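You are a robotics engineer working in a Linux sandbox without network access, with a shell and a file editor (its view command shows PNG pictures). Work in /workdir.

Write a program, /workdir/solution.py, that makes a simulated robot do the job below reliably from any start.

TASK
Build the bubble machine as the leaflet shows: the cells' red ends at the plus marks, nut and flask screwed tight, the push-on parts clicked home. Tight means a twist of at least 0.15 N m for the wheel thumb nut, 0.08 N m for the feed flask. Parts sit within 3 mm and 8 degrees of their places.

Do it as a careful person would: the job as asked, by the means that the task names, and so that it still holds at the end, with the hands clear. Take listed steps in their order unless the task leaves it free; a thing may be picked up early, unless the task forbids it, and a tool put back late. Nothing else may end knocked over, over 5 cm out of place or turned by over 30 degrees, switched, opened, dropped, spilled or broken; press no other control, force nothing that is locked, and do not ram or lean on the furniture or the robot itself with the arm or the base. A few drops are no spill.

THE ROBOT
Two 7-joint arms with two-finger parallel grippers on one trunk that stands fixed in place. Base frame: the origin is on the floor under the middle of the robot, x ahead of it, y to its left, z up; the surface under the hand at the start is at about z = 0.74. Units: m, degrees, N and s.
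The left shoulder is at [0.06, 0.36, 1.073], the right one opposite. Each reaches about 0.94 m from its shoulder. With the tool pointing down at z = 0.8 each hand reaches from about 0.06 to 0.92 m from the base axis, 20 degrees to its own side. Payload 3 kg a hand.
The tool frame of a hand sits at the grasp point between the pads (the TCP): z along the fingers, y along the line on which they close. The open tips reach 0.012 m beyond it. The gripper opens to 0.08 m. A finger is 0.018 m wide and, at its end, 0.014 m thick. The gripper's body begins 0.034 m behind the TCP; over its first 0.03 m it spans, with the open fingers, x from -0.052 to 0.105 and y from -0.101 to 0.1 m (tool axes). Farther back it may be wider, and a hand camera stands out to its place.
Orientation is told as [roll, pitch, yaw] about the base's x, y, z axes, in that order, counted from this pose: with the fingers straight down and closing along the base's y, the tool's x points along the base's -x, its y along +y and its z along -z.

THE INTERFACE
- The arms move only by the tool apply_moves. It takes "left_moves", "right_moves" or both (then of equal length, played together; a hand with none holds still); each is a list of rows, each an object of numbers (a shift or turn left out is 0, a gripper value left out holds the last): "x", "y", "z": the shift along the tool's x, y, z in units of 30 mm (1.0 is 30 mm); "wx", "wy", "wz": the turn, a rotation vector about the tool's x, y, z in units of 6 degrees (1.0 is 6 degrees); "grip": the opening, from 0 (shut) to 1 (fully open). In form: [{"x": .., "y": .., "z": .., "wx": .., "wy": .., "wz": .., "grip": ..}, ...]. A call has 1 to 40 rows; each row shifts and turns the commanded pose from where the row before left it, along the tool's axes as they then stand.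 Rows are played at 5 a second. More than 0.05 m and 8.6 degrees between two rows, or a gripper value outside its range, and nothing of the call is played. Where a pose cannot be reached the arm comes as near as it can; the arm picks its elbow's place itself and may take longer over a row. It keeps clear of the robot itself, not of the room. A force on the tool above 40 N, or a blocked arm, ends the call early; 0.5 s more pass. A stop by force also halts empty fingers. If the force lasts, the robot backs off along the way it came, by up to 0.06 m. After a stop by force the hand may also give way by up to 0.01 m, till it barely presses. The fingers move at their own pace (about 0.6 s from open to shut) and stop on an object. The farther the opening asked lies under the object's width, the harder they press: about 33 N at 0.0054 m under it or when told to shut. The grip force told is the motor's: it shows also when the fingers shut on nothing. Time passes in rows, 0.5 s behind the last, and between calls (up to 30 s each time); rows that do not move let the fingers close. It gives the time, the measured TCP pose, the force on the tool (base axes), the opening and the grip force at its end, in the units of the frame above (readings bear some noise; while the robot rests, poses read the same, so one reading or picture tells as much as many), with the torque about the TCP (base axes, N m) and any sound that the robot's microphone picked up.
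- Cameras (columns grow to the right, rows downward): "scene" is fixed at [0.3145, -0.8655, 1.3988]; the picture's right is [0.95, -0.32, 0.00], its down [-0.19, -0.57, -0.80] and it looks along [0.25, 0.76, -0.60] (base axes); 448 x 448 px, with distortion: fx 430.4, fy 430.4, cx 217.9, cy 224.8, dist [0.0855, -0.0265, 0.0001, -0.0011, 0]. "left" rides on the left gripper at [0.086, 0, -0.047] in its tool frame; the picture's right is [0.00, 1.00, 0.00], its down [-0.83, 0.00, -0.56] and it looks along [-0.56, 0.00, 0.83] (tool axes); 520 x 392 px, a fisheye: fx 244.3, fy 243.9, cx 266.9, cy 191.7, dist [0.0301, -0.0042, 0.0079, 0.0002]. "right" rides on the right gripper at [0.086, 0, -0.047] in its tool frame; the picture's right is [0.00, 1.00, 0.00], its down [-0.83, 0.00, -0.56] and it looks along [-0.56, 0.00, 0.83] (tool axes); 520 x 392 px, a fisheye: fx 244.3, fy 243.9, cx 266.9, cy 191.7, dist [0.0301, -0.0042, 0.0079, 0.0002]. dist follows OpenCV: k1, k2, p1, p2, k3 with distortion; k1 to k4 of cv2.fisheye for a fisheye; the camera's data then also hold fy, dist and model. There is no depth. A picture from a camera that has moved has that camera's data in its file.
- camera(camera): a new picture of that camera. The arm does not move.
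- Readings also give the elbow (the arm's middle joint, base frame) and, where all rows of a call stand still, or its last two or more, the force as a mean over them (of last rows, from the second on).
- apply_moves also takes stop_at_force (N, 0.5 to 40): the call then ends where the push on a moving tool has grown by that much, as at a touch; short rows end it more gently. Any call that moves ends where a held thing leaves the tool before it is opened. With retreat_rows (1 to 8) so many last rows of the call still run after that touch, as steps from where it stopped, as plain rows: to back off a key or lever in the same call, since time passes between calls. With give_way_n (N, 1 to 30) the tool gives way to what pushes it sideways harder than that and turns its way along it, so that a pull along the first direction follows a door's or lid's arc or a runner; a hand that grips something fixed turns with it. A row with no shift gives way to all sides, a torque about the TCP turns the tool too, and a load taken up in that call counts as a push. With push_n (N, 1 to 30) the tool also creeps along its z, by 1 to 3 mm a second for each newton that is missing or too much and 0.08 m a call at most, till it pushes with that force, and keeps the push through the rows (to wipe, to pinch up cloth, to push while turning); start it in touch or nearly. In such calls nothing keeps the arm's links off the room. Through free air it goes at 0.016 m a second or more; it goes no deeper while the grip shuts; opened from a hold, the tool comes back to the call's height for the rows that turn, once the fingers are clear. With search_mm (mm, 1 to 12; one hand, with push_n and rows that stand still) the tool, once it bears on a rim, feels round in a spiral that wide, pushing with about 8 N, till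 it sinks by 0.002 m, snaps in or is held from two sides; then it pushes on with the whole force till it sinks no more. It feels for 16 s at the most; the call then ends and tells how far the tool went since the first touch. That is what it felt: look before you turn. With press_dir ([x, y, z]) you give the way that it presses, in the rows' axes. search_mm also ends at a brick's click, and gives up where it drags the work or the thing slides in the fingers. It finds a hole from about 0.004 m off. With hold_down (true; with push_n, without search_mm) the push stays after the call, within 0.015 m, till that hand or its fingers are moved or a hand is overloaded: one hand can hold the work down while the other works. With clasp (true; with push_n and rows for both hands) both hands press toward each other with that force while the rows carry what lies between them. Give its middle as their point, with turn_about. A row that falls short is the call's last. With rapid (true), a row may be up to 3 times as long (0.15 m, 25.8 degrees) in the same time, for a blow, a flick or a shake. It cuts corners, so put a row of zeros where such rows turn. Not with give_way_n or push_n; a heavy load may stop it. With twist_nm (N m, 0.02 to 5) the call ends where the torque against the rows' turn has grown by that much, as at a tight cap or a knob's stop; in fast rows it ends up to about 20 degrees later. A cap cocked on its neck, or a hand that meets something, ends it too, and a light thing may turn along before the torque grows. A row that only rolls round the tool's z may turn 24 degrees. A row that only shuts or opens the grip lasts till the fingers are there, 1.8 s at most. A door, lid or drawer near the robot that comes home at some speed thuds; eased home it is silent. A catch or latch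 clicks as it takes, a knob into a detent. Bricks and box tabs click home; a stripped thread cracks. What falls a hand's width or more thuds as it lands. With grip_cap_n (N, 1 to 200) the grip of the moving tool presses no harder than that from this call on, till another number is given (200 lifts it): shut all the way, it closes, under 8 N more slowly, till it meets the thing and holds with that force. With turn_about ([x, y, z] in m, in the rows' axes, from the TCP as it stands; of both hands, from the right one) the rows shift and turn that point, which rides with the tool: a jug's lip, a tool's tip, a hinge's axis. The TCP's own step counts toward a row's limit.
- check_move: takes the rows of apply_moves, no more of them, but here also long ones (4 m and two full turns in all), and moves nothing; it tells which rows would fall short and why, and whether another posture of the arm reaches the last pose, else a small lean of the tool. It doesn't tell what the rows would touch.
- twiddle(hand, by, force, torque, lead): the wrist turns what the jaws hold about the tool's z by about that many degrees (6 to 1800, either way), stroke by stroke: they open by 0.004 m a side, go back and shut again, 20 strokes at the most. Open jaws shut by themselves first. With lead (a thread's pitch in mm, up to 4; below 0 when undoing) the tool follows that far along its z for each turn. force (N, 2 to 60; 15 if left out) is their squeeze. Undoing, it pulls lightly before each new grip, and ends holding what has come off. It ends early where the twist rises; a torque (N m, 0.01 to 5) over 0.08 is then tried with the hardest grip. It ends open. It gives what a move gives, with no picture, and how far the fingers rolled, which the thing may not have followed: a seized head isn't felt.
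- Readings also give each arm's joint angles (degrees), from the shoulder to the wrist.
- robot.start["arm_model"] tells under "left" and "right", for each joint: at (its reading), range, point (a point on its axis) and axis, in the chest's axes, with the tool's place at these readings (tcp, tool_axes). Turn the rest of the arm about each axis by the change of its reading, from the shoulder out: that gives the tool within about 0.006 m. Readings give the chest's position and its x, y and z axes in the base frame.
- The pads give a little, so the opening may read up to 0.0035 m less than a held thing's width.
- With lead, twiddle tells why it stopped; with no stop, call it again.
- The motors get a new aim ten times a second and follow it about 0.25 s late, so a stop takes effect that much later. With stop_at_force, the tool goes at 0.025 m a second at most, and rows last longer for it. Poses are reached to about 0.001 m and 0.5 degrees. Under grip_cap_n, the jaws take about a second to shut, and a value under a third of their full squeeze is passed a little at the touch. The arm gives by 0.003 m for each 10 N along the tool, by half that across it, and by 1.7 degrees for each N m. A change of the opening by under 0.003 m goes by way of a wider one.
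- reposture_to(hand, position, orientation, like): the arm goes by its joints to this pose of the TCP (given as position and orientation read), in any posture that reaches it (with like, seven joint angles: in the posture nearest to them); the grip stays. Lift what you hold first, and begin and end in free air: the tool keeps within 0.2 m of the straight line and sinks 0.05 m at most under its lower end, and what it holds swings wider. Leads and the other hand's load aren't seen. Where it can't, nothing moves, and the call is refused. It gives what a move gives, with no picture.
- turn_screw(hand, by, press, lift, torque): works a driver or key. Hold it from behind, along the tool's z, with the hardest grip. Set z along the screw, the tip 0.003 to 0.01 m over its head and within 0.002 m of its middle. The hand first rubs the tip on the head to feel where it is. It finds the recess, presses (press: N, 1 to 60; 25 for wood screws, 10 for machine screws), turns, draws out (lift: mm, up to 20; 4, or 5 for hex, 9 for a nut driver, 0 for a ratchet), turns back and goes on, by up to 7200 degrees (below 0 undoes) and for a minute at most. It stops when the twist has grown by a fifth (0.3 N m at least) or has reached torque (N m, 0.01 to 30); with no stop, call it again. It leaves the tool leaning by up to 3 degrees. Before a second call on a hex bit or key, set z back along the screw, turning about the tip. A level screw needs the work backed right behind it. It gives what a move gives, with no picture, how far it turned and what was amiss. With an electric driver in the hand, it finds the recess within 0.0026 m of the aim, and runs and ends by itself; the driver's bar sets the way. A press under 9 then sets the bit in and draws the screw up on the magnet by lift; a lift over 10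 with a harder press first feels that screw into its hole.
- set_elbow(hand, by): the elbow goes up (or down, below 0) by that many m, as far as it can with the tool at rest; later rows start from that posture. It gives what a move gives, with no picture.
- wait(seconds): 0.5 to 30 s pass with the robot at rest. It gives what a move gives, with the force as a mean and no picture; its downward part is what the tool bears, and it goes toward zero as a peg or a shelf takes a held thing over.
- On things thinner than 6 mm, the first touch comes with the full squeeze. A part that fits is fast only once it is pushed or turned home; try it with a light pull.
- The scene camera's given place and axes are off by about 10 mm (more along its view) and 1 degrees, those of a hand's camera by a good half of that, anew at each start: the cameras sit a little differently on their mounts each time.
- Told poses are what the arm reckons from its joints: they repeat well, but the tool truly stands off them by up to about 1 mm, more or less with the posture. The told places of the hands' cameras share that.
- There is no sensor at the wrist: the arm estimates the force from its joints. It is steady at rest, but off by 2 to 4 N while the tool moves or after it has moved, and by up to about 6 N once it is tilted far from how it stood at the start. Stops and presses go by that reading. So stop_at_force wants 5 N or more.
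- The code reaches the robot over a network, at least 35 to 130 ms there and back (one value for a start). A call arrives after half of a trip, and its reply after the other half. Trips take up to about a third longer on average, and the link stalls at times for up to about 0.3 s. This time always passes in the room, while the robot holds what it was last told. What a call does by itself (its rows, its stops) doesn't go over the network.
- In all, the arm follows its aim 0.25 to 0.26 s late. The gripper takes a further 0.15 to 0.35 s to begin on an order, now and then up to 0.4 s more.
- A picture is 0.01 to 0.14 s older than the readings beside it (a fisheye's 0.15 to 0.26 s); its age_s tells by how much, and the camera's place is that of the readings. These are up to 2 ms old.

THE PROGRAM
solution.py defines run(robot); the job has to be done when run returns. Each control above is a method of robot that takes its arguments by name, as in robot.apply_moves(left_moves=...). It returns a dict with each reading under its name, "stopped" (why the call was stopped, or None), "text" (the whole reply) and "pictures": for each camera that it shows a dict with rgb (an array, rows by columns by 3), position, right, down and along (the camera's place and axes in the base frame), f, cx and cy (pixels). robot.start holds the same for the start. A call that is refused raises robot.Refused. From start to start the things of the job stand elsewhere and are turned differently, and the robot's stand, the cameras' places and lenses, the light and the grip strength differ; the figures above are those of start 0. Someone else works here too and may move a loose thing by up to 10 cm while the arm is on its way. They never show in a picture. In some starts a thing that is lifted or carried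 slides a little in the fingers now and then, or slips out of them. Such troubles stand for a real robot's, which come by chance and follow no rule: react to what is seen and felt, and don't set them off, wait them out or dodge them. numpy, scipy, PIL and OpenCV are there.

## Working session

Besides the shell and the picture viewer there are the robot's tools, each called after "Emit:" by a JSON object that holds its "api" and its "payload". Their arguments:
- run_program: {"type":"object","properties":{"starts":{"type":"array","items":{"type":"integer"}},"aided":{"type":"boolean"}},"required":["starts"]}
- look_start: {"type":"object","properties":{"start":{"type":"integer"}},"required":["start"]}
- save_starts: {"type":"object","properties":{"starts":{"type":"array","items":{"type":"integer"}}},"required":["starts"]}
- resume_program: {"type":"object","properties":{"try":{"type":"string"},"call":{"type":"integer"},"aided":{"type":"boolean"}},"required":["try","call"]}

Start 0 reads:
clock: 0.0
left_position: [0.6436, 0.2345, 1.0784]
left_orientation: [0.0, -0.1, -0.1]
left_force: [0.0, 0.0, 0.0]
left_ft_torque: [0.0, 0.0, 0.0]
left_gripper_width: 0.0799
left_grasp_force: 0.0
left_joint angles: [7.0, 8.1, 5.5, 107.2, -0.9, 64.7, 12.7]
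left_elbow: [0.184, 0.3371, 1.3741]
right_position: [0.5361, -0.2478, 1.0921]
right_orientation: [0.0, -0.1, 0.0]
right_force: [0.0, 0.0, 0.0]
right_ft_torque: [0.0, 0.0, 0.0]
right_gripper_width: 0.0799
right_grasp_force: 0.0
right_joint angles: [6.4, -10.9, 6.5, 127.7, 1.4, 63.1, 12.2]
right_elbow: [0.0791, -0.348, 1.3989]
chest position: [-0.0001, -0.0, 1.0731]
chest axes: [[1.0, -0.0002, 0.0], [0.0002, 1.0, 0.0], [0.0, 0.0, 1.0]]
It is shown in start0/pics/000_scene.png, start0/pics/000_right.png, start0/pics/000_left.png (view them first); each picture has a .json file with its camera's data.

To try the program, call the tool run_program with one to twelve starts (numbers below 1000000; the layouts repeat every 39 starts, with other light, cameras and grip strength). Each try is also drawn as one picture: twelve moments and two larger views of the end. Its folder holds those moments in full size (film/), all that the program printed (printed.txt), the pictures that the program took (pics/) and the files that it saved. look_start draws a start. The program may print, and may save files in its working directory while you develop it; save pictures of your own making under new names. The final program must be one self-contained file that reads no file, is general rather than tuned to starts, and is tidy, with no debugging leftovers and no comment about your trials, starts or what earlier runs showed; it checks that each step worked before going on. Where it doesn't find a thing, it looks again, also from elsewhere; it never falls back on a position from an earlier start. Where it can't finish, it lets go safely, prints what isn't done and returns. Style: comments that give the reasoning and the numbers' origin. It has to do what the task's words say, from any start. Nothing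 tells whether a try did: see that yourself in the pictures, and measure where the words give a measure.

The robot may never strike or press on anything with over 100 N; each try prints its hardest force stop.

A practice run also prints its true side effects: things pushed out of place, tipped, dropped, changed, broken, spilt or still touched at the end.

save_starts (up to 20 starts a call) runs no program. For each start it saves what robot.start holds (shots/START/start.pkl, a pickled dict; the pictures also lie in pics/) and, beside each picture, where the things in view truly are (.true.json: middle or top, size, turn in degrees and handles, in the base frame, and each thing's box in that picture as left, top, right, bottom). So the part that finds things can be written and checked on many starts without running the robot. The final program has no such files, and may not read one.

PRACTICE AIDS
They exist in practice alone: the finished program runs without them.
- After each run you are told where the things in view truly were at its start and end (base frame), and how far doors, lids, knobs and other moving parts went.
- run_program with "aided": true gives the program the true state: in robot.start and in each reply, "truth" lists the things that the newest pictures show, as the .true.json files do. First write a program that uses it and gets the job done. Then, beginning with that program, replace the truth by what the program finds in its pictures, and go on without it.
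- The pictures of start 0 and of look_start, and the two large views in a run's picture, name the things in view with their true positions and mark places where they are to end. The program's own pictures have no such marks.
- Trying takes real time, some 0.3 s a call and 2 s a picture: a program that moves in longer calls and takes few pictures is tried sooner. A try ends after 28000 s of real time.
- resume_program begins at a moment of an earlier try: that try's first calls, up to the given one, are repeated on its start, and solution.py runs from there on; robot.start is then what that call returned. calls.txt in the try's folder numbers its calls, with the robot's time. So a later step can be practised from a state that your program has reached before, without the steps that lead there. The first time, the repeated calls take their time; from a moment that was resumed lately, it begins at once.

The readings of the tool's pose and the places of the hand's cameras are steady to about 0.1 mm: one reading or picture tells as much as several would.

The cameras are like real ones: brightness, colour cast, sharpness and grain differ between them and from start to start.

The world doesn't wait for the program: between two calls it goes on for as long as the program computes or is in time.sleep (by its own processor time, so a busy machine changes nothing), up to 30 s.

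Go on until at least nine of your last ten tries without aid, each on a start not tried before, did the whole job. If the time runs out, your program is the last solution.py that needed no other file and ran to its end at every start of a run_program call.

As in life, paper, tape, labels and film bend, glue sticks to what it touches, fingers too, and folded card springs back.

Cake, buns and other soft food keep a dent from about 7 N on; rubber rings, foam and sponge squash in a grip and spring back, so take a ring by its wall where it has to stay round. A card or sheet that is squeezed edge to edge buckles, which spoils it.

```bash
cd /workdir; ls -laR . | head -50; cat start0/pics/*.json; nproc; free -g; python3 -c "import cv2,scipy,numpy;print(cv2.__version__,scipy.__version__,numpy.__version__)"; pip list 2>/dev/null
```

```text
.:
total 16
drwxr-xr-x  4 agent agent 4096 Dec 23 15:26 .
drwxr-xr-x 22 root  root  4096 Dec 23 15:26 ..
drwxr-xr-x  2 agent agent 4096 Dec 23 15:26 pics
drwxr-xr-x  3 agent agent 4096 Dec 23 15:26 start0

./pics:
total 8
drwxr-xr-x 2 agent agent 4096 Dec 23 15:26 .
drwxr-xr-x 4 agent agent 4096 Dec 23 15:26 ..

./start0:
total 12
drwxr-xr-x 3 agent agent 4096 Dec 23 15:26 .
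drwxr-xr-x 4 agent agent 4096 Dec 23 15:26 ..
drwxr-xr-x 2 agent agent 4096 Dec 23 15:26 pics

./start0/pics:
total 940
drwxr-xr-x 2 agent agent   4096 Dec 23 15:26 .
drwxr-xr-x 3 agent agent   4096 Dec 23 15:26 ..
-rw-r--r-- 1 agent agent    272 Jan  1  1970 000_left.json
-rw-r--r-- 1 agent agent 330261 Jan  1  1970 000_left.png
-rw-r--r-- 1 agent agent    272 Jan  1  1970 000_right.json
-rw-r--r-- 1 agent agent 278593 Jan  1  1970 000_right.png
-rw-r--r-- 1 agent agent    278 Jan  1  1970 000_scene.json
-rw-r--r-- 1 agent agent 324093 Jan  1  1970 000_scene.png
{"position": [0.5564, 0.2342, 1.1249], "right": [0.0025, 1.0, 0.0003], "down": [0.8259, -0.0022, 0.5637], "along": [0.5637, -0.0012, -0.8259], "f": 244.3, "cx": 266.9, "cy": 191.7, "fy": 243.9, "dist": [0.0301, -0.0042, 0.0079, 0.0002], "model": "fisheye", "age_s": 0.218}{"position": [0.4509, -0.2478, 1.14], "right": [0.0016, 1.0, -0.0003], "down": [0.8262, -0.0012, 0.5635], "along": [0.5635, -0.0012, -0.8262], "f": 244.3, "cx": 266.9, "cy": 191.7, "fy": 243.9, "dist": [0.0301, -0.0042, 0.0079, 0.0002], "model": "fisheye", "age_s": 0.207}{"position": [0.3145, -0.8655, 1.3988], "right": [0.9479, -0.3185, 0.0], "down": [-0.1909, -0.5682, -0.8004], "along": [0.2549, 0.7587, -0.5994], "f": 430.4, "cx": 217.9, "cy": 224.8, "fy": 430.4, "dist": [0.0855, -0.0265, 0.0001, -0.0011, 0], "model": "radial", "age_s": 0.026}2
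               total        used        free      shared  buff/cache   available
Mem:               3           0           3           0           0           3
Swap:              0           0           0
4.12.0 1.16.1 2.3.5
```

View /workdir/start0/pics/000_scene.png

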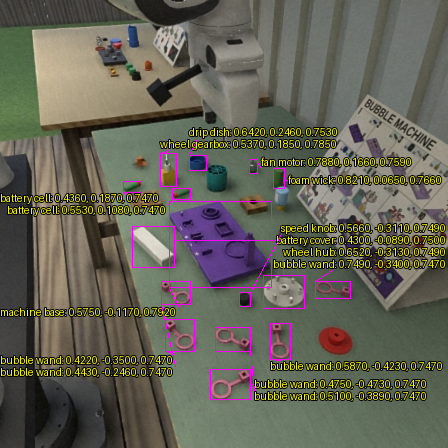

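View /workdir/start0/pics/000_right.png

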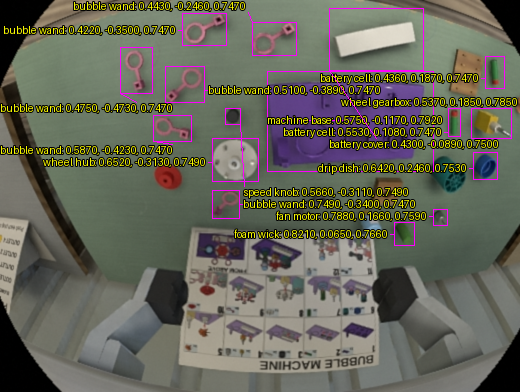

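View /workdir/start0/pics/000_left.png

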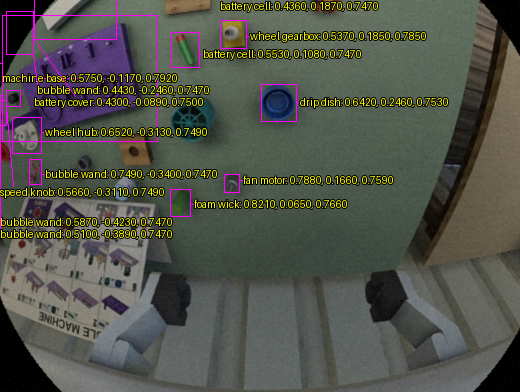

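Emit:
{"api": "save_starts", "payload": {"starts": [0,1,2,3,4,5,6,7,8,9,10,11,12,13,14,15,16,17,18,19]}}

```text
shots/0: start.pkl, pics/000_scene.true.json, pics/000_right.true.json, pics/000_left.true.json
shots/1: start.pkl, pics/000_scene.true.json, pics/000_right.true.json, pics/000_left.true.json
shots/2: start.pkl, pics/000_scene.true.json, pics/000_right.true.json, pics/000_left.true.json
shots/3: start.pkl, pics/000_scene.true.json, pics/000_right.true.json, pics/000_left.true.json
shots/4: start.pkl, pics/000_scene.true.json, pics/000_right.true.json, pics/000_left.true.json
shots/5: start.pkl, pics/000_scene.true.json, pics/000_right.true.json, pics/000_left.true.json
shots/6: start.pkl, pics/000_scene.true.json, pics/000_right.true.json, pics/000_left.true.json
shots/7: start.pkl, pics/000_scene.true.json, pics/000_right.true.json, pics/000_left.true.json
shots/8: start.pkl, pics/000_scene.true.json, pics/000_right.true.json, pics/000_left.true.json
shots/9: start.pkl, pics/000_scene.true.json, pics/000_right.true.json, pics/000_left.true.json
shots/10: start.pkl, pics/000_scene.true.json, pics/000_right.true.json, pics/000_left.true.json
shots/11: start.pkl, pics/000_scene.true.json, pics/000_right.true.json, pics/000_left.true.json
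shots/12: start.pkl, pics/000_scene.true.json, pics/000_right.true.json, pics/000_left.true.json
shots/13: start.pkl, pics/000_scene.true.json, pics/000_right.true.json, pics/000_left.true.json
shots/14: start.pkl, pics/000_scene.true.json, pics/000_right.true.json, pics/000_left.true.json
shots/15: start.pkl, pics/000_scene.true.json, pics/000_right.true.json, pics/000_left.true.json
shots/16: start.pkl, pics/000_scene.true.json, pics/000_right.true.json, pics/000_left.true.json
shots/17: start.pkl, pics/000_scene.true.json, pics/000_right.true.json, pics/000_left.true.json
shots/18: start.pkl, pics/000_scene.true.json, pics/000_right.true.json, pics/000_left.true.json
shots/19: start.pkl, pics/000_scene.true.json, pics/000_right.true.json, pics/000_left.true.json
```

```bash
cd /workdir; ls -R shots/0; for c in scene right left; do echo $c; python3 -c "
import json
d=json.load(open('shots/0/pics/000_$c.true.json'))
print(type(d))
for t in (d if isinstance(d,list) else d.items()): print(t)
"; done; python3 -c "
import pickle
d=pickle.load(open('shots/0/start.pkl','rb'))
for k,v in d.items():
    if k=='pictures':
        for c,p in v.items(): print(c,{a:(b if a!='rgb' else b.shape) for a,b in p.items()})
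    else: print(k,v)
"
```

```text
shots/0:
pics
start.pkl

shots/0/pics:
000_left.json
000_left.png
000_left.true.json
000_right.json
000_right.png
000_right.true.json
000_scene.json
000_scene.png
000_scene.true.json
scene
<class 'dict'>
('time_s', 0.0)
('things', [{'name': 'machine base', 'centre': [0.575, -0.117, 0.792], 'size': [0.267, 0.14, 0.105], 'yaw': -85.0, 'tilt': 0, 'foot_top_z': [0.74, 0.845], 'box': [169, 201, 271, 287]}, {'name': 'battery cell', 'centre': [0.436, 0.187, 0.747], 'size': [0.05, 0.014, 0.014], 'yaw': 26.0, 'tilt': 0, 'foot_top_z': [0.74, 0.754], 'box': [123, 181, 141, 192]}, {'name': 'battery cell', 'centre': [0.553, 0.108, 0.747], 'size': [0.05, 0.014, 0.014], 'yaw': -161.0, 'tilt': 0, 'foot_top_z': [0.74, 0.754], 'box': [172, 188, 190, 199]}, {'name': 'wheel gearbox', 'centre': [0.537, 0.185, 0.785], 'size': [0.036, 0.024, 0.091], 'yaw': -177.0, 'tilt': 0, 'foot_top_z': [0.74, 0.831], 'box': [160, 153, 176, 186]}, {'name': 'drip dish', 'centre': [0.642, 0.246, 0.753], 'size': [0.052, 0.052, 0.026], 'yaw': -91.0, 'tilt': 0, 'foot_top_z': [0.74, 0.766], 'box': [189, 155, 206, 170]}, {'name': 'foam wick', 'centre': [0.821, 0.065, 0.766], 'size': [0.026, 0.026, 0.052], 'yaw': -65.0, 'tilt': 0, 'foot_top_z': [0.74, 0.792], 'box': [273, 168, 284, 188]}, {'name': 'bubble wand', 'centre': [0.422, -0.35, 0.747], 'size': [0.067, 0.034, 0.014], 'yaw': -68.0, 'tilt': 0, 'foot_top_z': [0.74, 0.754], 'box': [165, 319, 194, 351]}, {'name': 'bubble wand', 'centre': [0.475, -0.473, 0.747], 'size': [0.067, 0.034, 0.014], 'yaw': -172.0, 'tilt': 0, 'foot_top_z': [0.74, 0.754], 'box': [210, 369, 250, 399]}, {'name': 'bubble wand', 'centre': [0.749, -0.34, 0.747], 'size': [0.067, 0.034, 0.014], 'yaw': 137.0, 'tilt': 0, 'foot_top_z': [0.74, 0.754], 'box': [315,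 281, 350, 298]}, {'name': 'bubble wand', 'centre': [0.443, -0.246, 0.747], 'size': [0.067, 0.034, 0.014], 'yaw': -57.0, 'tilt': 0, 'foot_top_z': [0.74, 0.754], 'box': [161, 281, 190, 304]}, {'name': 'bubble wand', 'centre': [0.587, -0.423, 0.747], 'size': [0.067, 0.034, 0.014], 'yaw': -108.0, 'tilt': 0, 'foot_top_z': [0.74, 0.754], 'box': [270, 323, 290, 359]}, {'name': 'bubble wand', 'centre': [0.51, -0.389, 0.747], 'size': [0.067, 0.034, 0.014], 'yaw': 126.0, 'tilt': 0, 'foot_top_z': [0.74, 0.754], 'box': [215, 327, 250, 351]}, {'name': 'wheel hub', 'centre': [0.652, -0.313, 0.749], 'size': [0.082, 0.082, 0.018], 'yaw': -92.0, 'tilt': 0, 'foot_top_z': [0.74, 0.758], 'box': [263, 275, 304, 308]}, {'name': 'battery cover', 'centre': [0.43, -0.089, 0.75], 'size': [0.13, 0.032, 0.02], 'yaw': 109.0, 'tilt': 0, 'foot_top_z': [0.74, 0.76], 'box': [132, 226, 174, 267]}, {'name': 'speed knob', 'centre': [0.566, -0.311, 0.749], 'size': [0.022, 0.022, 0.018], 'yaw': -50.0, 'tilt': 0, 'foot_top_z': [0.74, 0.758], 'box': [239, 292, 250, 306]}, {'name': 'fan motor', 'centre': [0.788, 0.166, 0.759], 'size': [0.024, 0.024, 0.038], 'yaw': -120.0, 'tilt': 0, 'foot_top_z': [0.74, 0.778], 'box': [249, 159, 257, 173]}])
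right
<class 'dict'>
('time_s', 0.0)
('things', [{'name': 'machine base', 'centre': [0.575, -0.117, 0.792], 'size': [0.267, 0.14, 0.105], 'yaw': -85.0, 'tilt': 0, 'foot_top_z': [0.74, 0.845], 'box': [267, 71, 433, 171]}, {'name': 'battery cell', 'centre': [0.436, 0.187, 0.747], 'size': [0.05, 0.014, 0.014], 'yaw': 26.0, 'tilt': 0, 'foot_top_z': [0.74, 0.754], 'box': [485, 56, 504, 88]}, {'name': 'battery cell', 'centre': [0.553, 0.108, 0.747], 'size': [0.05, 0.014, 0.014], 'yaw': -161.0, 'tilt': 0, 'foot_top_z': [0.74, 0.754], 'box': [448, 108, 460, 136]}, {'name': 'wheel gearbox', 'centre': [0.537, 0.185, 0.785], 'size': [0.036, 0.024, 0.091], 'yaw': -177.0, 'tilt': 0, 'foot_top_z': [0.74, 0.831], 'box': [471, 108, 511, 138]}, {'name': 'drip dish', 'centre': [0.642, 0.246, 0.753], 'size': [0.052, 0.052, 0.026], 'yaw': -91.0, 'tilt': 0, 'foot_top_z': [0.74, 0.766], 'box': [473, 152, 497, 179]}, {'name': 'foam wick', 'centre': [0.821, 0.065, 0.766], 'size': [0.026, 0.026, 0.052], 'yaw': -65.0, 'tilt': 0, 'foot_top_z': [0.74, 0.792], 'box': [394, 222, 414, 245]}, {'name': 'bubble wand', 'centre': [0.422, -0.35, 0.747], 'size': [0.067, 0.034, 0.014], 'yaw': -68.0, 'tilt': 0, 'foot_top_z': [0.74, 0.754], 'box': [182, 13, 226, 45]}, {'name': 'bubble wand', 'centre': [0.475, -0.473, 0.747], 'size': [0.067, 0.034, 0.014], 'yaw': -172.0, 'tilt': 0, 'foot_top_z': [0.74, 0.754], 'box': [120, 47, 152, 93]}, {'name': 'bubble wand', 'centre': [0.749, -0.34, 0.747], 'size': [0.067, 0.034, 0.014], 'yaw': 137.0, 'tilt': 0, 'foot_top_z': [0.74, 0.754], 'box': [212, 190, 239, 218]}, {'name': 'bubble wand', 'centre': [0.443, -0.246, 0.747], 'size': [0.067, 0.034, 0.014], 'yaw': -57.0, 'tilt': 0, 'foot_top_z': [0.74, 0.754], 'box': [252, 22, 296, 55]}, {'name': 'bubble wand', 'centre': [0.587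, -0.423, 0.747], 'size': [0.067, 0.034, 0.014], 'yaw': -108.0, 'tilt': 0, 'foot_top_z': [0.74, 0.754], 'box': [153, 115, 191, 141]}, {'name': 'bubble wand', 'centre': [0.51, -0.389, 0.747], 'size': [0.067, 0.034, 0.014], 'yaw': 126.0, 'tilt': 0, 'foot_top_z': [0.74, 0.754], 'box': [165, 66, 204, 102]}, {'name': 'wheel hub', 'centre': [0.652, -0.313, 0.749], 'size': [0.082, 0.082, 0.018], 'yaw': -92.0, 'tilt': 0, 'foot_top_z': [0.74, 0.758], 'box': [212, 138, 258, 181]}, {'name': 'battery cover', 'centre': [0.43, -0.089, 0.75], 'size': [0.13, 0.032, 0.02], 'yaw': 109.0, 'tilt': 0, 'foot_top_z': [0.74, 0.76], 'box': [329, 8, 423, 70]}, {'name': 'speed knob', 'centre': [0.566, -0.311, 0.749], 'size': [0.022, 0.022, 0.018], 'yaw': -50.0, 'tilt': 0, 'foot_top_z': [0.74, 0.758], 'box': [225, 108, 240, 124]}, {'name': 'fan motor', 'centre': [0.788, 0.166, 0.759], 'size': [0.024, 0.024, 0.038], 'yaw': -120.0, 'tilt': 0, 'foot_top_z': [0.74, 0.778], 'box': [433, 209, 447, 225]}])
left
<class 'dict'>
('time_s', 0.0)
('things', [{'name': 'machine base', 'centre': [0.575, -0.117, 0.792], 'size': [0.267, 0.14, 0.105], 'yaw': -85.0, 'tilt': 0, 'foot_top_z': [0.74, 0.845], 'box': [2, 15, 157, 141]}, {'name': 'battery cell', 'centre': [0.436, 0.187, 0.747], 'size': [0.05, 0.014, 0.014], 'yaw': 26.0, 'tilt': 0, 'foot_top_z': [0.74, 0.754], 'box': [220, -49, 249, -15]}, {'name': 'battery cell', 'centre': [0.553, 0.108, 0.747], 'size': [0.05, 0.014, 0.014], 'yaw': -161.0, 'tilt': 0, 'foot_top_z': [0.74, 0.754], 'box': [171, 32, 199, 67]}, {'name': 'wheel gearbox', 'centre': [0.537, 0.185, 0.785], 'size': [0.036, 0.024, 0.091], 'yaw': -177.0, 'tilt': 0, 'foot_top_z': [0.74, 0.831], 'box': [220, 20, 246, 48]}, {'name': 'drip dish', 'centre': [0.642, 0.246, 0.753], 'size': [0.052, 0.052, 0.026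], 'yaw': -91.0, 'tilt': 0, 'foot_top_z': [0.74, 0.766], 'box': [261, 84, 296, 121]}, {'name': 'foam wick', 'centre': [0.821, 0.065, 0.766], 'size': [0.026, 0.026, 0.052], 'yaw': -65.0, 'tilt': 0, 'foot_top_z': [0.74, 0.792], 'box': [170, 189, 190, 216]}, {'name': 'bubble wand', 'centre': [0.422, -0.35, 0.747], 'size': [0.067, 0.034, 0.014], 'yaw': -68.0, 'tilt': 0, 'foot_top_z': [0.74, 0.754]}, {'name': 'bubble wand', 'centre': [0.475, -0.473, 0.747], 'size': [0.067, 0.034, 0.014], 'yaw': -172.0, 'tilt': 0, 'foot_top_z': [0.74, 0.754]}, {'name': 'bubble wand', 'centre': [0.749, -0.34, 0.747], 'size': [0.067, 0.034, 0.014], 'yaw': 137.0, 'tilt': 0, 'foot_top_z': [0.74, 0.754], 'box': [29, 159, 41, 184]}, {'name': 'bubble wand', 'centre': [0.443, -0.246, 0.747], 'size': [0.067, 0.034, 0.014], 'yaw': -57.0, 'tilt': 0, 'foot_top_z': [0.74, 0.754], 'box': [6, 11, 33, 54]}, {'name': 'bubble wand', 'centre': [0.587, -0.423, 0.747], 'size': [0.067, 0.034, 0.014], 'yaw': -108.0, 'tilt': 0, 'foot_top_z': [0.74, 0.754], 'box': [-16, 100, 6, 125]}, {'name': 'bubble wand', 'centre': [0.51, -0.389, 0.747], 'size': [0.067, 0.034, 0.014], 'yaw': 126.0, 'tilt': 0, 'foot_top_z': [0.74, 0.754], 'box': [-14, 63, 2, 95]}, {'name': 'wheel hub', 'centre': [0.652, -0.313, 0.749], 'size': [0.082, 0.082, 0.018], 'yaw': -92.0, 'tilt': 0, 'foot_top_z': [0.74, 0.758], 'box': [12, 117, 41, 153]}, {'name': 'battery cover', 'centre': [0.43, -0.089, 0.75], 'size': [0.13, 0.032, 0.02], 'yaw': 109.0, 'tilt': 0, 'foot_top_z': [0.74, 0.76], 'box': [34, -39, 116, 39]}, {'name': 'speed knob', 'centre': [0.566, -0.311, 0.749], 'size': [0.022, 0.022, 0.018], 'yaw': -50.0, 'tilt': 0, 'foot_top_z': [0.74, 0.758], 'box': [6, 90, 20, 106]}, {'name': 'fan motor', 'centre': [0.788, 0.166, 0.759], 'size': [0.024, 0.024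, 0.038], 'yaw': -120.0, 'tilt': 0, 'foot_top_z': [0.74, 0.778], 'box': [224, 174, 239, 192]}])
stopped None
text clock: 0.0
left_position: [0.6436, 0.2345, 1.0784]
left_orientation: [0.0, -0.1, -0.1]
left_force: [0.0, 0.0, 0.0]
left_ft_torque: [0.0, 0.0, 0.0]
left_gripper_width: 0.0799
left_grasp_force: 0.0
left_joint angles: [7.0, 8.1, 5.5, 107.2, -0.9, 64.7, 12.7]
left_elbow: [0.184, 0.3371, 1.3741]
right_position: [0.5361, -0.2478, 1.0921]
right_orientation: [0.0, -0.1, 0.0]
right_force: [0.0, 0.0, 0.0]
right_ft_torque: [0.0, 0.0, 0.0]
right_gripper_width: 0.0799
right_grasp_force: 0.0
right_joint angles: [6.4, -10.9, 6.5, 127.7, 1.4, 63.1, 12.2]
right_elbow: [0.0791, -0.348, 1.3989]
chest position: [-0.0001, -0.0, 1.0731]
chest axes: [[1.0, -0.0002, 0.0], [0.0002, 1.0, 0.0], [0.0, 0.0, 1.0]]
clock 0.0
left_position [0.6436, 0.2345, 1.0784]
left_orientation [0.0, -0.1, -0.1]
left_force [0.0, 0.0, 0.0]
left_ft_torque [0.0, 0.0, 0.0]
left_gripper_width 0.0799
left_grasp_force 0.0
left_joint angles [7.0, 8.1, 5.5, 107.2, -0.9, 64.7, 12.7]
left_elbow [0.184, 0.3371, 1.3741]
right_position [0.5361, -0.2478, 1.0921]
right_orientation [0.0, -0.1, 0.0]
right_force [0.0, 0.0, 0.0]
right_ft_torque [0.0, 0.0, 0.0]
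right_gripper_width 0.0799
right_grasp_force 0.0
right_joint angles [6.4, -10.9, 6.5, 127.7, 1.4, 63.1, 12.2]
right_elbow [0.0791, -0.348, 1.3989]
chest position [-0.0001, -0.0, 1.0731]
chest axes [[1.0, -0.0002, 0.0], [0.0002, 1.0, 0.0], [0.0, 0.0, 1.0]]
scene {'position': array([ 0.3145, -0.8655,  1.3988]), 'right': array([ 0.9479, -0.3185,  0.    ]), 'down': array([-0.1909, -0.5682, -0.8004]), 'along': array([ 0.2549,  0.7587, -0.5994]), 'f': 430.4, 'cx': 217.9, 'cy': 224.8, 'fy': 430.4, 'dist': array([ 0.0855, -0.0265,  0.0001, -0.0011,  0.    ]), 'model': 'radial', 'age_s': 0.026, 'rgb': (448, 448, 3)}
right {'position': array([ 0.4509, -0.2478,  1.14  ]), 'right': array([ 1.6e-03,  1.0e+00, -3.0e-04]), 'down': array([ 0.8262, -0.0012,  0.5635]), 'along': array([ 0.5635, -0.0012, -0.8262]), 'f': 244.3, 'cx': 266.9, 'cy': 191.7, 'fy': 243.9, 'dist': array([ 0.0301, -0.0042,  0.0079,  0.0002]), 'model': 'fisheye', 'age_s': 0.207, 'rgb': (392, 520, 3)}
left {'position': array([0.5564, 0.2342, 1.1249]), 'right': array([2.5e-03, 1.0e+00, 3.0e-04]), 'down': array([ 0.8259, -0.0022,  0.5637]), 'along': array([ 0.5637, -0.0012, -0.8259]), 'f': 244.3, 'cx': 266.9, 'cy': 191.7, 'fy': 243.9, 'dist': array([ 0.0301, -0.0042,  0.0079,  0.0002]), 'model': 'fisheye', 'age_s': 0.218, 'rgb': (392, 520, 3)}
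arm_model {'left': {'at': [6.95, 8.1, 5.46, 107.16, -0.87, 64.72, 12.66], 'range': [[-164.0, 164.0], [-99.0, 99.0], [-164.0, 164.0], [6.0, 174.0], [-164.0, 164.0], [-33.0, 179.0], [-209.0, 119.0]], 'point': [[0.06, 0.36, 0.0], [0.06, 0.36, 0.0], [0.1042, 0.3546, 0.3128], [0.1839, 0.337, 0.3013], [0.5574, 0.254, 0.2123], [0.5574, 0.254, 0.2123], [0.6433, 0.2346, 0.1054]], 'axis': [[0.0, 0.0, -1.0], [0.121, 0.9927, 0.0], [-0.1398, 0.017, -0.99], [0.214, 0.9768, -0.0134], [-0.8825, 0.1992, 0.4261], [0.2203, 0.9754, 0.0003], [-0.0011, -0.0001, 1.0]], 'slides': [False, False, False, False, False, False, False], 'tcp': [0.6434, 0.2346, 0.0054], 'tool_axes': [[-1.0, 0.0011, -0.0011], [0.0011, 1.0, 0.0001], [0.0011, 0.0001, -1.0]]}, 'right': {'at': [6.43, -10.95, 6.51, 127.74, 1.35, 63.09, 12.23], 'range': [[-164.0, 164.0], [-99.0, 99.0], [-164.0, 164.0], [6.0, 174.0], [-164.0, 164.0], [-33.0, 179.0], [-209.0, 119.0]], 'point': [[0.06, -0.36, 0.0], [0.06, -0.36, 0.0], [0.0004, -0.3667, 0.3103], [0.0793, -0.3484, 0.3258], [0.4501, -0.2662, 0.2259], [0.4501, -0.2662, 0.2259], [0.5363, -0.2477, 0.119]], 'axis': [[0.0, 0.0, 1.0], [-0.1119, 0.9937, 0.0], [-0.1887, -0.0213, 0.9818], [-0.2218, 0.9749, -0.0215], [0.872, 0.1884, -0.4518], [-0.2114, 0.9774, -0.0005], [0.001, -0.0003, -1.0]], 'slides': [False, False, False, False, False, False, False], 'tcp': [0.5364, -0.2477, 0.019], 'tool_axes': [[-1.0, 0.0004, -0.001], [0.0004, 1.0, -0.0003], [0.001, -0.0003, -1.0]]}}
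```

Emit:
{"api": "save_starts", "payload": {"starts": [20,21,22,23,24,25,26,27,28,29,30,31,32,33,34,35,36,37,38]}}

```text
shots/20: start.pkl, pics/000_scene.true.json, pics/000_right.true.json, pics/000_left.true.json
shots/21: start.pkl, pics/000_scene.true.json, pics/000_right.true.json, pics/000_left.true.json
shots/22: start.pkl, pics/000_scene.true.json, pics/000_right.true.json, pics/000_left.true.json
shots/23: start.pkl, pics/000_scene.true.json, pics/000_right.true.json, pics/000_left.true.json
shots/24: start.pkl, pics/000_scene.true.json, pics/000_right.true.json, pics/000_left.true.json
shots/25: start.pkl, pics/000_scene.true.json, pics/000_right.true.json, pics/000_left.true.json
shots/26: start.pkl, pics/000_scene.true.json, pics/000_right.true.json, pics/000_left.true.json
shots/27: start.pkl, pics/000_scene.true.json, pics/000_right.true.json, pics/000_left.true.json
shots/28: start.pkl, pics/000_scene.true.json, pics/000_right.true.json, pics/000_left.true.json
shots/29: start.pkl, pics/000_scene.true.json, pics/000_right.true.json, pics/000_left.true.json
shots/30: start.pkl, pics/000_scene.true.json, pics/000_right.true.json, pics/000_left.true.json
shots/31: start.pkl, pics/000_scene.true.json, pics/000_right.true.json, pics/000_left.true.json
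shots/32: start.pkl, pics/000_scene.true.json, pics/000_right.true.json, pics/000_left.true.json
shots/33: start.pkl, pics/000_scene.true.json, pics/000_right.true.json, pics/000_left.true.json
shots/34: start.pkl, pics/000_scene.true.json, pics/000_right.true.json, pics/000_left.true.json
shots/35: start.pkl, pics/000_scene.true.json, pics/000_right.true.json, pics/000_left.true.json
shots/36: start.pkl, pics/000_scene.true.json, pics/000_right.true.json, pics/000_left.true.json
shots/37: start.pkl, pics/000_scene.true.json, pics/000_right.true.json, pics/000_left.true.json
shots/38: start.pkl, pics/000_scene.true.json, pics/000_right.true.json, pics/000_left.true.json
```

```bash
cd /workdir; mkdir -p dev v; cat > dev/mont.py <<'E'
import sys,cv2,numpy as np
def mont(files,out,cols=3,scale=1.0,crop=None,rot=False,labels=True):
    ims=[]
    for f in files:
        im=cv2.imread(f) if isinstance(f,str) else f
        if crop: im=im[crop[1]:crop[3],crop[0]:crop[2]]
        if rot: im=im[::-1,::-1].copy()
        im=cv2.resize(im,None,fx=scale,fy=scale,interpolation=cv2.INTER_CUBIC)
        if labels and isinstance(f,str): cv2.putText(im,'/'.join(f.split('/')[-3:]),(3,12),0,0.4,(0,255,255),1)
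        ims.append(im)
    h=max(i.shape[0] for i in ims);w=max(i.shape[1] for i in ims)
    rows=(len(ims)+cols-1)//cols
    M=np.zeros((rows*h,cols*w,3),np.uint8)
    for k,i in enumerate(ims):
        M[k//cols*h:k//cols*h+i.shape[0],k%cols*w:k%cols*w+i.shape[1]]=i
    cv2.imwrite(out,M)
if __name__=='__main__':
    mont(sys.argv[4:],sys.argv[1],int(sys.argv[2]),float(sys.argv[3]))
E
python3 dev/mont.py v/a.png 4 1 $(for i in 0 1 2 3 4 5 6 7 8 9 10 11; do echo shots/$i/pics/000_scene.png; done)
python3 dev/mont.py v/b.png 1 3 shots/0/pics/000_right.png
python3 - <<'E'
import json,collections
for s in range(39):
    T={}
    for c in ['scene','left','right']:
        for t in json.load(open(f'shots/{s}/pics/000_{c}.true.json'))['things']:
            T[(t['name'],tuple(t['centre']))]=t
    cnt=collections.Counter(k[0] for k in T)
    b=[t for t in T.values() if t['name']=='machine base'][0]
    print(s,b['centre'],b['size'],b['yaw'],b['foot_top_z'],dict(cnt))
E
```

```text
0 [0.575, -0.117, 0.792] [0.267, 0.14, 0.105] -85.0 [0.74, 0.845] {'machine base': 1, 'battery cell': 2, 'wheel gearbox': 1, 'drip dish': 1, 'foam wick': 1, 'bubble wand': 6, 'wheel hub': 1, 'battery cover': 1, 'speed knob': 1, 'fan motor': 1}
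1 [0.47, -0.002, 0.792] [0.267, 0.14, 0.105] -90.0 [0.74, 0.845] {'machine base': 1, 'battery cell': 2, 'wheel gearbox': 1, 'drip dish': 1, 'foam wick': 1, 'bubble wand': 6, 'wheel hub': 1, 'battery cover': 1, 'speed knob': 1, 'fan motor': 1}
2 [0.574, -0.026, 0.792] [0.267, 0.14, 0.105] -95.0 [0.74, 0.845] {'machine base': 1, 'battery cell': 2, 'wheel gearbox': 1, 'drip dish': 1, 'foam wick': 1, 'bubble wand': 6, 'wheel hub': 1, 'battery cover': 1, 'speed knob': 1, 'fan motor': 1}
3 [0.527, -0.204, 0.792] [0.267, 0.14, 0.105] -92.0 [0.74, 0.845] {'machine base': 1, 'battery cell': 2, 'wheel gearbox': 1, 'drip dish': 1, 'foam wick': 1, 'bubble wand': 6, 'wheel hub': 1, 'battery cover': 1, 'speed knob': 1, 'fan motor': 1}
4 [0.513, 0.02, 0.792] [0.267, 0.14, 0.105] -87.0 [0.74, 0.845] {'machine base': 1, 'battery cell': 2, 'wheel gearbox': 1, 'drip dish': 1, 'foam wick': 1, 'bubble wand': 6, 'wheel hub': 1, 'battery cover': 1, 'speed knob': 1, 'fan motor': 1}
5 [0.522, -0.07, 0.792] [0.267, 0.14, 0.105] -90.0 [0.74, 0.845] {'machine base': 1, 'battery cell': 2, 'wheel gearbox': 1, 'drip dish': 1, 'foam wick': 1, 'bubble wand': 6, 'wheel hub': 1, 'battery cover': 1, 'speed knob': 1, 'fan motor': 1}
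6 [0.643, -0.052, 0.792] [0.267, 0.14, 0.105] -89.0 [0.74, 0.845] {'machine base': 1, 'battery cell': 2, 'wheel gearbox': 1, 'drip dish': 1, 'foam wick': 1, 'bubble wand': 6, 'wheel hub': 1, 'battery cover': 1, 'speed knob': 1, 'fan motor': 1}
7 [0.583, 0.018, 0.792] [0.267, 0.14, 0.105] -92.0 [0.74, 0.845] {'machine base': 1, 'battery cell': 2, 'wheel gearbox': 1, 'drip dish': 1, 'foam wick': 1, 'bubble wand': 6, 'wheel hub': 1, 'battery cover': 1, 'speed knob': 1, 'fan motor': 1}
8 [0.503, 0.029, 0.792] [0.267, 0.14, 0.105] -85.0 [0.74, 0.845] {'machine base': 1, 'battery cell': 2, 'wheel gearbox': 1, 'drip dish': 1, 'foam wick': 1, 'bubble wand': 6, 'wheel hub': 1, 'battery cover': 1, 'speed knob': 1, 'fan motor': 1}
9 [0.5, -0.091, 0.792] [0.267, 0.14, 0.105] -89.0 [0.74, 0.845] {'machine base': 1, 'battery cell': 2, 'wheel gearbox': 1, 'drip dish': 1, 'foam wick': 1, 'bubble wand': 6, 'wheel hub': 1, 'battery cover': 1, 'speed knob': 1, 'fan motor': 1}
10 [0.579, -0.104, 0.792] [0.267, 0.14, 0.105] -90.0 [0.74, 0.845] {'machine base': 1, 'battery cell': 2, 'wheel gearbox': 1, 'drip dish': 1, 'foam wick': 1, 'bubble wand': 6, 'wheel hub': 1, 'battery cover': 1, 'speed knob': 1, 'fan motor': 1}
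11 [0.622, -0.03, 0.792] [0.267, 0.14, 0.105] 88.0 [0.74, 0.845] {'machine base': 1, 'battery cell': 2, 'wheel gearbox': 1, 'drip dish': 1, 'foam wick': 1, 'bubble wand': 6, 'wheel hub': 1, 'battery cover': 1, 'speed knob': 1, 'fan motor': 1}
12 [0.567, -0.12, 0.792] [0.267, 0.14, 0.105] -93.0 [0.74, 0.845] {'machine base': 1, 'battery cell': 2, 'wheel gearbox': 1, 'drip dish': 1, 'foam wick': 1, 'bubble wand': 6, 'wheel hub': 1, 'battery cover': 1, 'speed knob': 1, 'fan motor': 1}
13 [0.57, -0.102, 0.792] [0.267, 0.14, 0.105] -90.0 [0.74, 0.845] {'machine base': 1, 'battery cell': 2, 'wheel gearbox': 1, 'drip dish': 1, 'foam wick': 1, 'bubble wand': 6, 'wheel hub': 1, 'battery cover': 1, 'speed knob': 1, 'fan motor': 1}
14 [0.614, -0.059, 0.792] [0.267, 0.14, 0.105] -89.0 [0.74, 0.845] {'machine base': 1, 'battery cell': 2, 'wheel gearbox': 1, 'drip dish': 1, 'foam wick': 1, 'bubble wand': 6, 'wheel hub': 1, 'battery cover': 1, 'speed knob': 1, 'fan motor': 1}
15 [0.62, -0.002, 0.792] [0.267, 0.14, 0.105] -90.0 [0.74, 0.845] {'machine base': 1, 'battery cell': 2, 'wheel gearbox': 1, 'drip dish': 1, 'foam wick': 1, 'bubble wand': 6, 'wheel hub': 1, 'battery cover': 1, 'speed knob': 1, 'fan motor': 1}
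16 [0.62, 0.048, 0.792] [0.267, 0.14, 0.105] -90.0 [0.74, 0.845] {'machine base': 1, 'battery cell': 2, 'wheel gearbox': 1, 'drip dish': 1, 'foam wick': 1, 'bubble wand': 6, 'wheel hub': 1, 'battery cover': 1, 'speed knob': 1, 'fan motor': 1}
17 [0.565, -0.003, 0.792] [0.267, 0.14, 0.105] -92.0 [0.74, 0.845] {'machine base': 1, 'battery cell': 2, 'wheel gearbox': 1, 'drip dish': 1, 'foam wick': 1, 'bubble wand': 6, 'wheel hub': 1, 'battery cover': 1, 'speed knob': 1, 'fan motor': 1}
18 [0.631, -0.056, 0.792] [0.267, 0.14, 0.105] -87.0 [0.74, 0.845] {'machine base': 1, 'battery cell': 2, 'wheel gearbox': 1, 'drip dish': 1, 'foam wick': 1, 'bubble wand': 6, 'wheel hub': 1, 'battery cover': 1, 'speed knob': 1, 'fan motor': 1}
19 [0.576, 0.009, 0.792] [0.267, 0.14, 0.105] -94.0 [0.74, 0.845] {'machine base': 1, 'battery cell': 2, 'wheel gearbox': 1, 'drip dish': 1, 'foam wick': 1, 'bubble wand': 6, 'wheel hub': 1, 'battery cover': 1, 'speed knob': 1, 'fan motor': 1}
20 [0.42, -0.152, 0.792] [0.267, 0.14, 0.105] -90.0 [0.74, 0.845] {'machine base': 1, 'battery cell': 2, 'wheel gearbox': 1, 'drip dish': 1, 'foam wick': 1, 'bubble wand': 6, 'wheel hub': 1, 'battery cover': 1, 'speed knob': 1, 'fan motor': 1}
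21 [0.566, -0.154, 0.792] [0.267, 0.14, 0.105] 90.0 [0.74, 0.845] {'machine base': 1, 'battery cell': 2, 'wheel gearbox': 1, 'drip dish': 1, 'foam wick': 1, 'bubble wand': 6, 'wheel hub': 1, 'battery cover': 1, 'speed knob': 1, 'fan motor': 1}
22 [0.613, -0.048, 0.792] [0.267, 0.14, 0.105] -92.0 [0.74, 0.845] {'machine base': 1, 'battery cell': 2, 'wheel gearbox': 1, 'drip dish': 1, 'foam wick': 1, 'bubble wand': 6, 'wheel hub': 1, 'battery cover': 1, 'speed knob': 1, 'fan motor': 1}
23 [0.514, -0.044, 0.792] [0.267, 0.14, 0.105] -88.0 [0.74, 0.845] {'machine base': 1, 'battery cell': 2, 'wheel gearbox': 1, 'drip dish': 1, 'foam wick': 1, 'bubble wand': 6, 'wheel hub': 1, 'battery cover': 1, 'speed knob': 1, 'fan motor': 1}
24 [0.513, 0.033, 0.792] [0.267, 0.14, 0.105] -96.0 [0.74, 0.845] {'machine base': 1, 'battery cell': 2, 'wheel gearbox': 1, 'drip dish': 1, 'foam wick': 1, 'bubble wand': 6, 'wheel hub': 1, 'battery cover': 1, 'speed knob': 1, 'fan motor': 1}
25 [0.609, 0.068, 0.792] [0.267, 0.14, 0.105] -83.0 [0.74, 0.845] {'machine base': 1, 'battery cell': 2, 'wheel gearbox': 1, 'drip dish': 1, 'foam wick': 1, 'bubble wand': 6, 'wheel hub': 1, 'battery cover': 1, 'speed knob': 1, 'fan motor': 1}
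26 [0.735, -0.064, 0.792] [0.267, 0.14, 0.105] -89.0 [0.74, 0.845] {'machine base': 1, 'battery cell': 2, 'wheel gearbox': 1, 'drip dish': 1, 'foam wick': 1, 'bubble wand': 6, 'wheel hub': 1, 'battery cover': 1, 'speed knob': 1, 'fan motor': 1}
27 [0.581, 0.044, 0.792] [0.267, 0.14, 0.105] -95.0 [0.74, 0.845] {'machine base': 1, 'battery cell': 2, 'wheel gearbox': 1, 'drip dish': 1, 'foam wick': 1, 'bubble wand': 6, 'wheel hub': 1, 'battery cover': 1, 'speed knob': 1, 'fan motor': 1}
28 [0.58, -0.032, 0.792] [0.267, 0.14, 0.105] -85.0 [0.74, 0.845] {'machine base': 1, 'battery cell': 2, 'wheel gearbox': 1, 'drip dish': 1, 'foam wick': 1, 'bubble wand': 6, 'wheel hub': 1, 'battery cover': 1, 'speed knob': 1, 'fan motor': 1}
29 [0.488, 0.025, 0.792] [0.267, 0.14, 0.105] -95.0 [0.74, 0.845] {'machine base': 1, 'battery cell': 2, 'wheel gearbox': 1, 'drip dish': 1, 'foam wick': 1, 'bubble wand': 6, 'wheel hub': 1, 'battery cover': 1, 'speed knob': 1, 'fan motor': 1}
30 [0.62, -0.102, 0.792] [0.267, 0.14, 0.105] -90.0 [0.74, 0.845] {'machine base': 1, 'battery cell': 2, 'wheel gearbox': 1, 'drip dish': 1, 'foam wick': 1, 'bubble wand': 6, 'wheel hub': 1, 'battery cover': 1, 'speed knob': 1, 'fan motor': 1}
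31 [0.599, -0.043, 0.792] [0.267, 0.14, 0.105] -85.0 [0.74, 0.845] {'machine base': 1, 'battery cell': 2, 'wheel gearbox': 1, 'drip dish': 1, 'foam wick': 1, 'bubble wand': 6, 'wheel hub': 1, 'battery cover': 1, 'speed knob': 1, 'fan motor': 1}
32 [0.574, -0.163, 0.792] [0.267, 0.14, 0.105] -91.0 [0.74, 0.845] {'machine base': 1, 'battery cell': 2, 'wheel gearbox': 1, 'drip dish': 1, 'foam wick': 1, 'bubble wand': 6, 'wheel hub': 1, 'battery cover': 1, 'speed knob': 1, 'fan motor': 1}
33 [0.525, -0.083, 0.792] [0.267, 0.14, 0.105] -85.0 [0.74, 0.845] {'machine base': 1, 'battery cell': 2, 'wheel gearbox': 1, 'drip dish': 1, 'foam wick': 1, 'bubble wand': 6, 'wheel hub': 1, 'battery cover': 1, 'speed knob': 1, 'fan motor': 1}
34 [0.57, -0.052, 0.792] [0.267, 0.14, 0.105] -90.0 [0.74, 0.845] {'machine base': 1, 'battery cell': 2, 'wheel gearbox': 1, 'drip dish': 1, 'foam wick': 1, 'bubble wand': 6, 'wheel hub': 1, 'battery cover': 1, 'speed knob': 1, 'fan motor': 1}
35 [0.575, 0.062, 0.792] [0.267, 0.14, 0.105] -88.0 [0.74, 0.845] {'machine base': 1, 'battery cell': 2, 'wheel gearbox': 1, 'drip dish': 1, 'foam wick': 1, 'bubble wand': 6, 'wheel hub': 1, 'battery cover': 1, 'speed knob': 1, 'fan motor': 1}
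36 [0.534, -0.077, 0.792] [0.267, 0.14, 0.105] -87.0 [0.74, 0.845] {'machine base': 1, 'battery cell': 2, 'wheel gearbox': 1, 'drip dish': 1, 'foam wick': 1, 'bubble wand': 6, 'wheel hub': 1, 'battery cover': 1, 'speed knob': 1, 'fan motor': 1}
37 [0.668, -0.066, 0.792] [0.267, 0.14, 0.105] -91.0 [0.74, 0.845] {'machine base': 1, 'battery cell': 2, 'wheel gearbox': 1, 'drip dish': 1, 'foam wick': 1, 'bubble wand': 6, 'wheel hub': 1, 'battery cover': 1, 'speed knob': 1, 'fan motor': 1}
38 [0.607, -0.112, 0.792] [0.267, 0.14, 0.105] -90.0 [0.74, 0.845] {'machine base': 1, 'battery cell': 2, 'wheel gearbox': 1, 'drip dish': 1, 'foam wick': 1, 'bubble wand': 6, 'wheel hub': 1, 'battery cover': 1, 'speed knob': 1, 'fan motor': 1}
```

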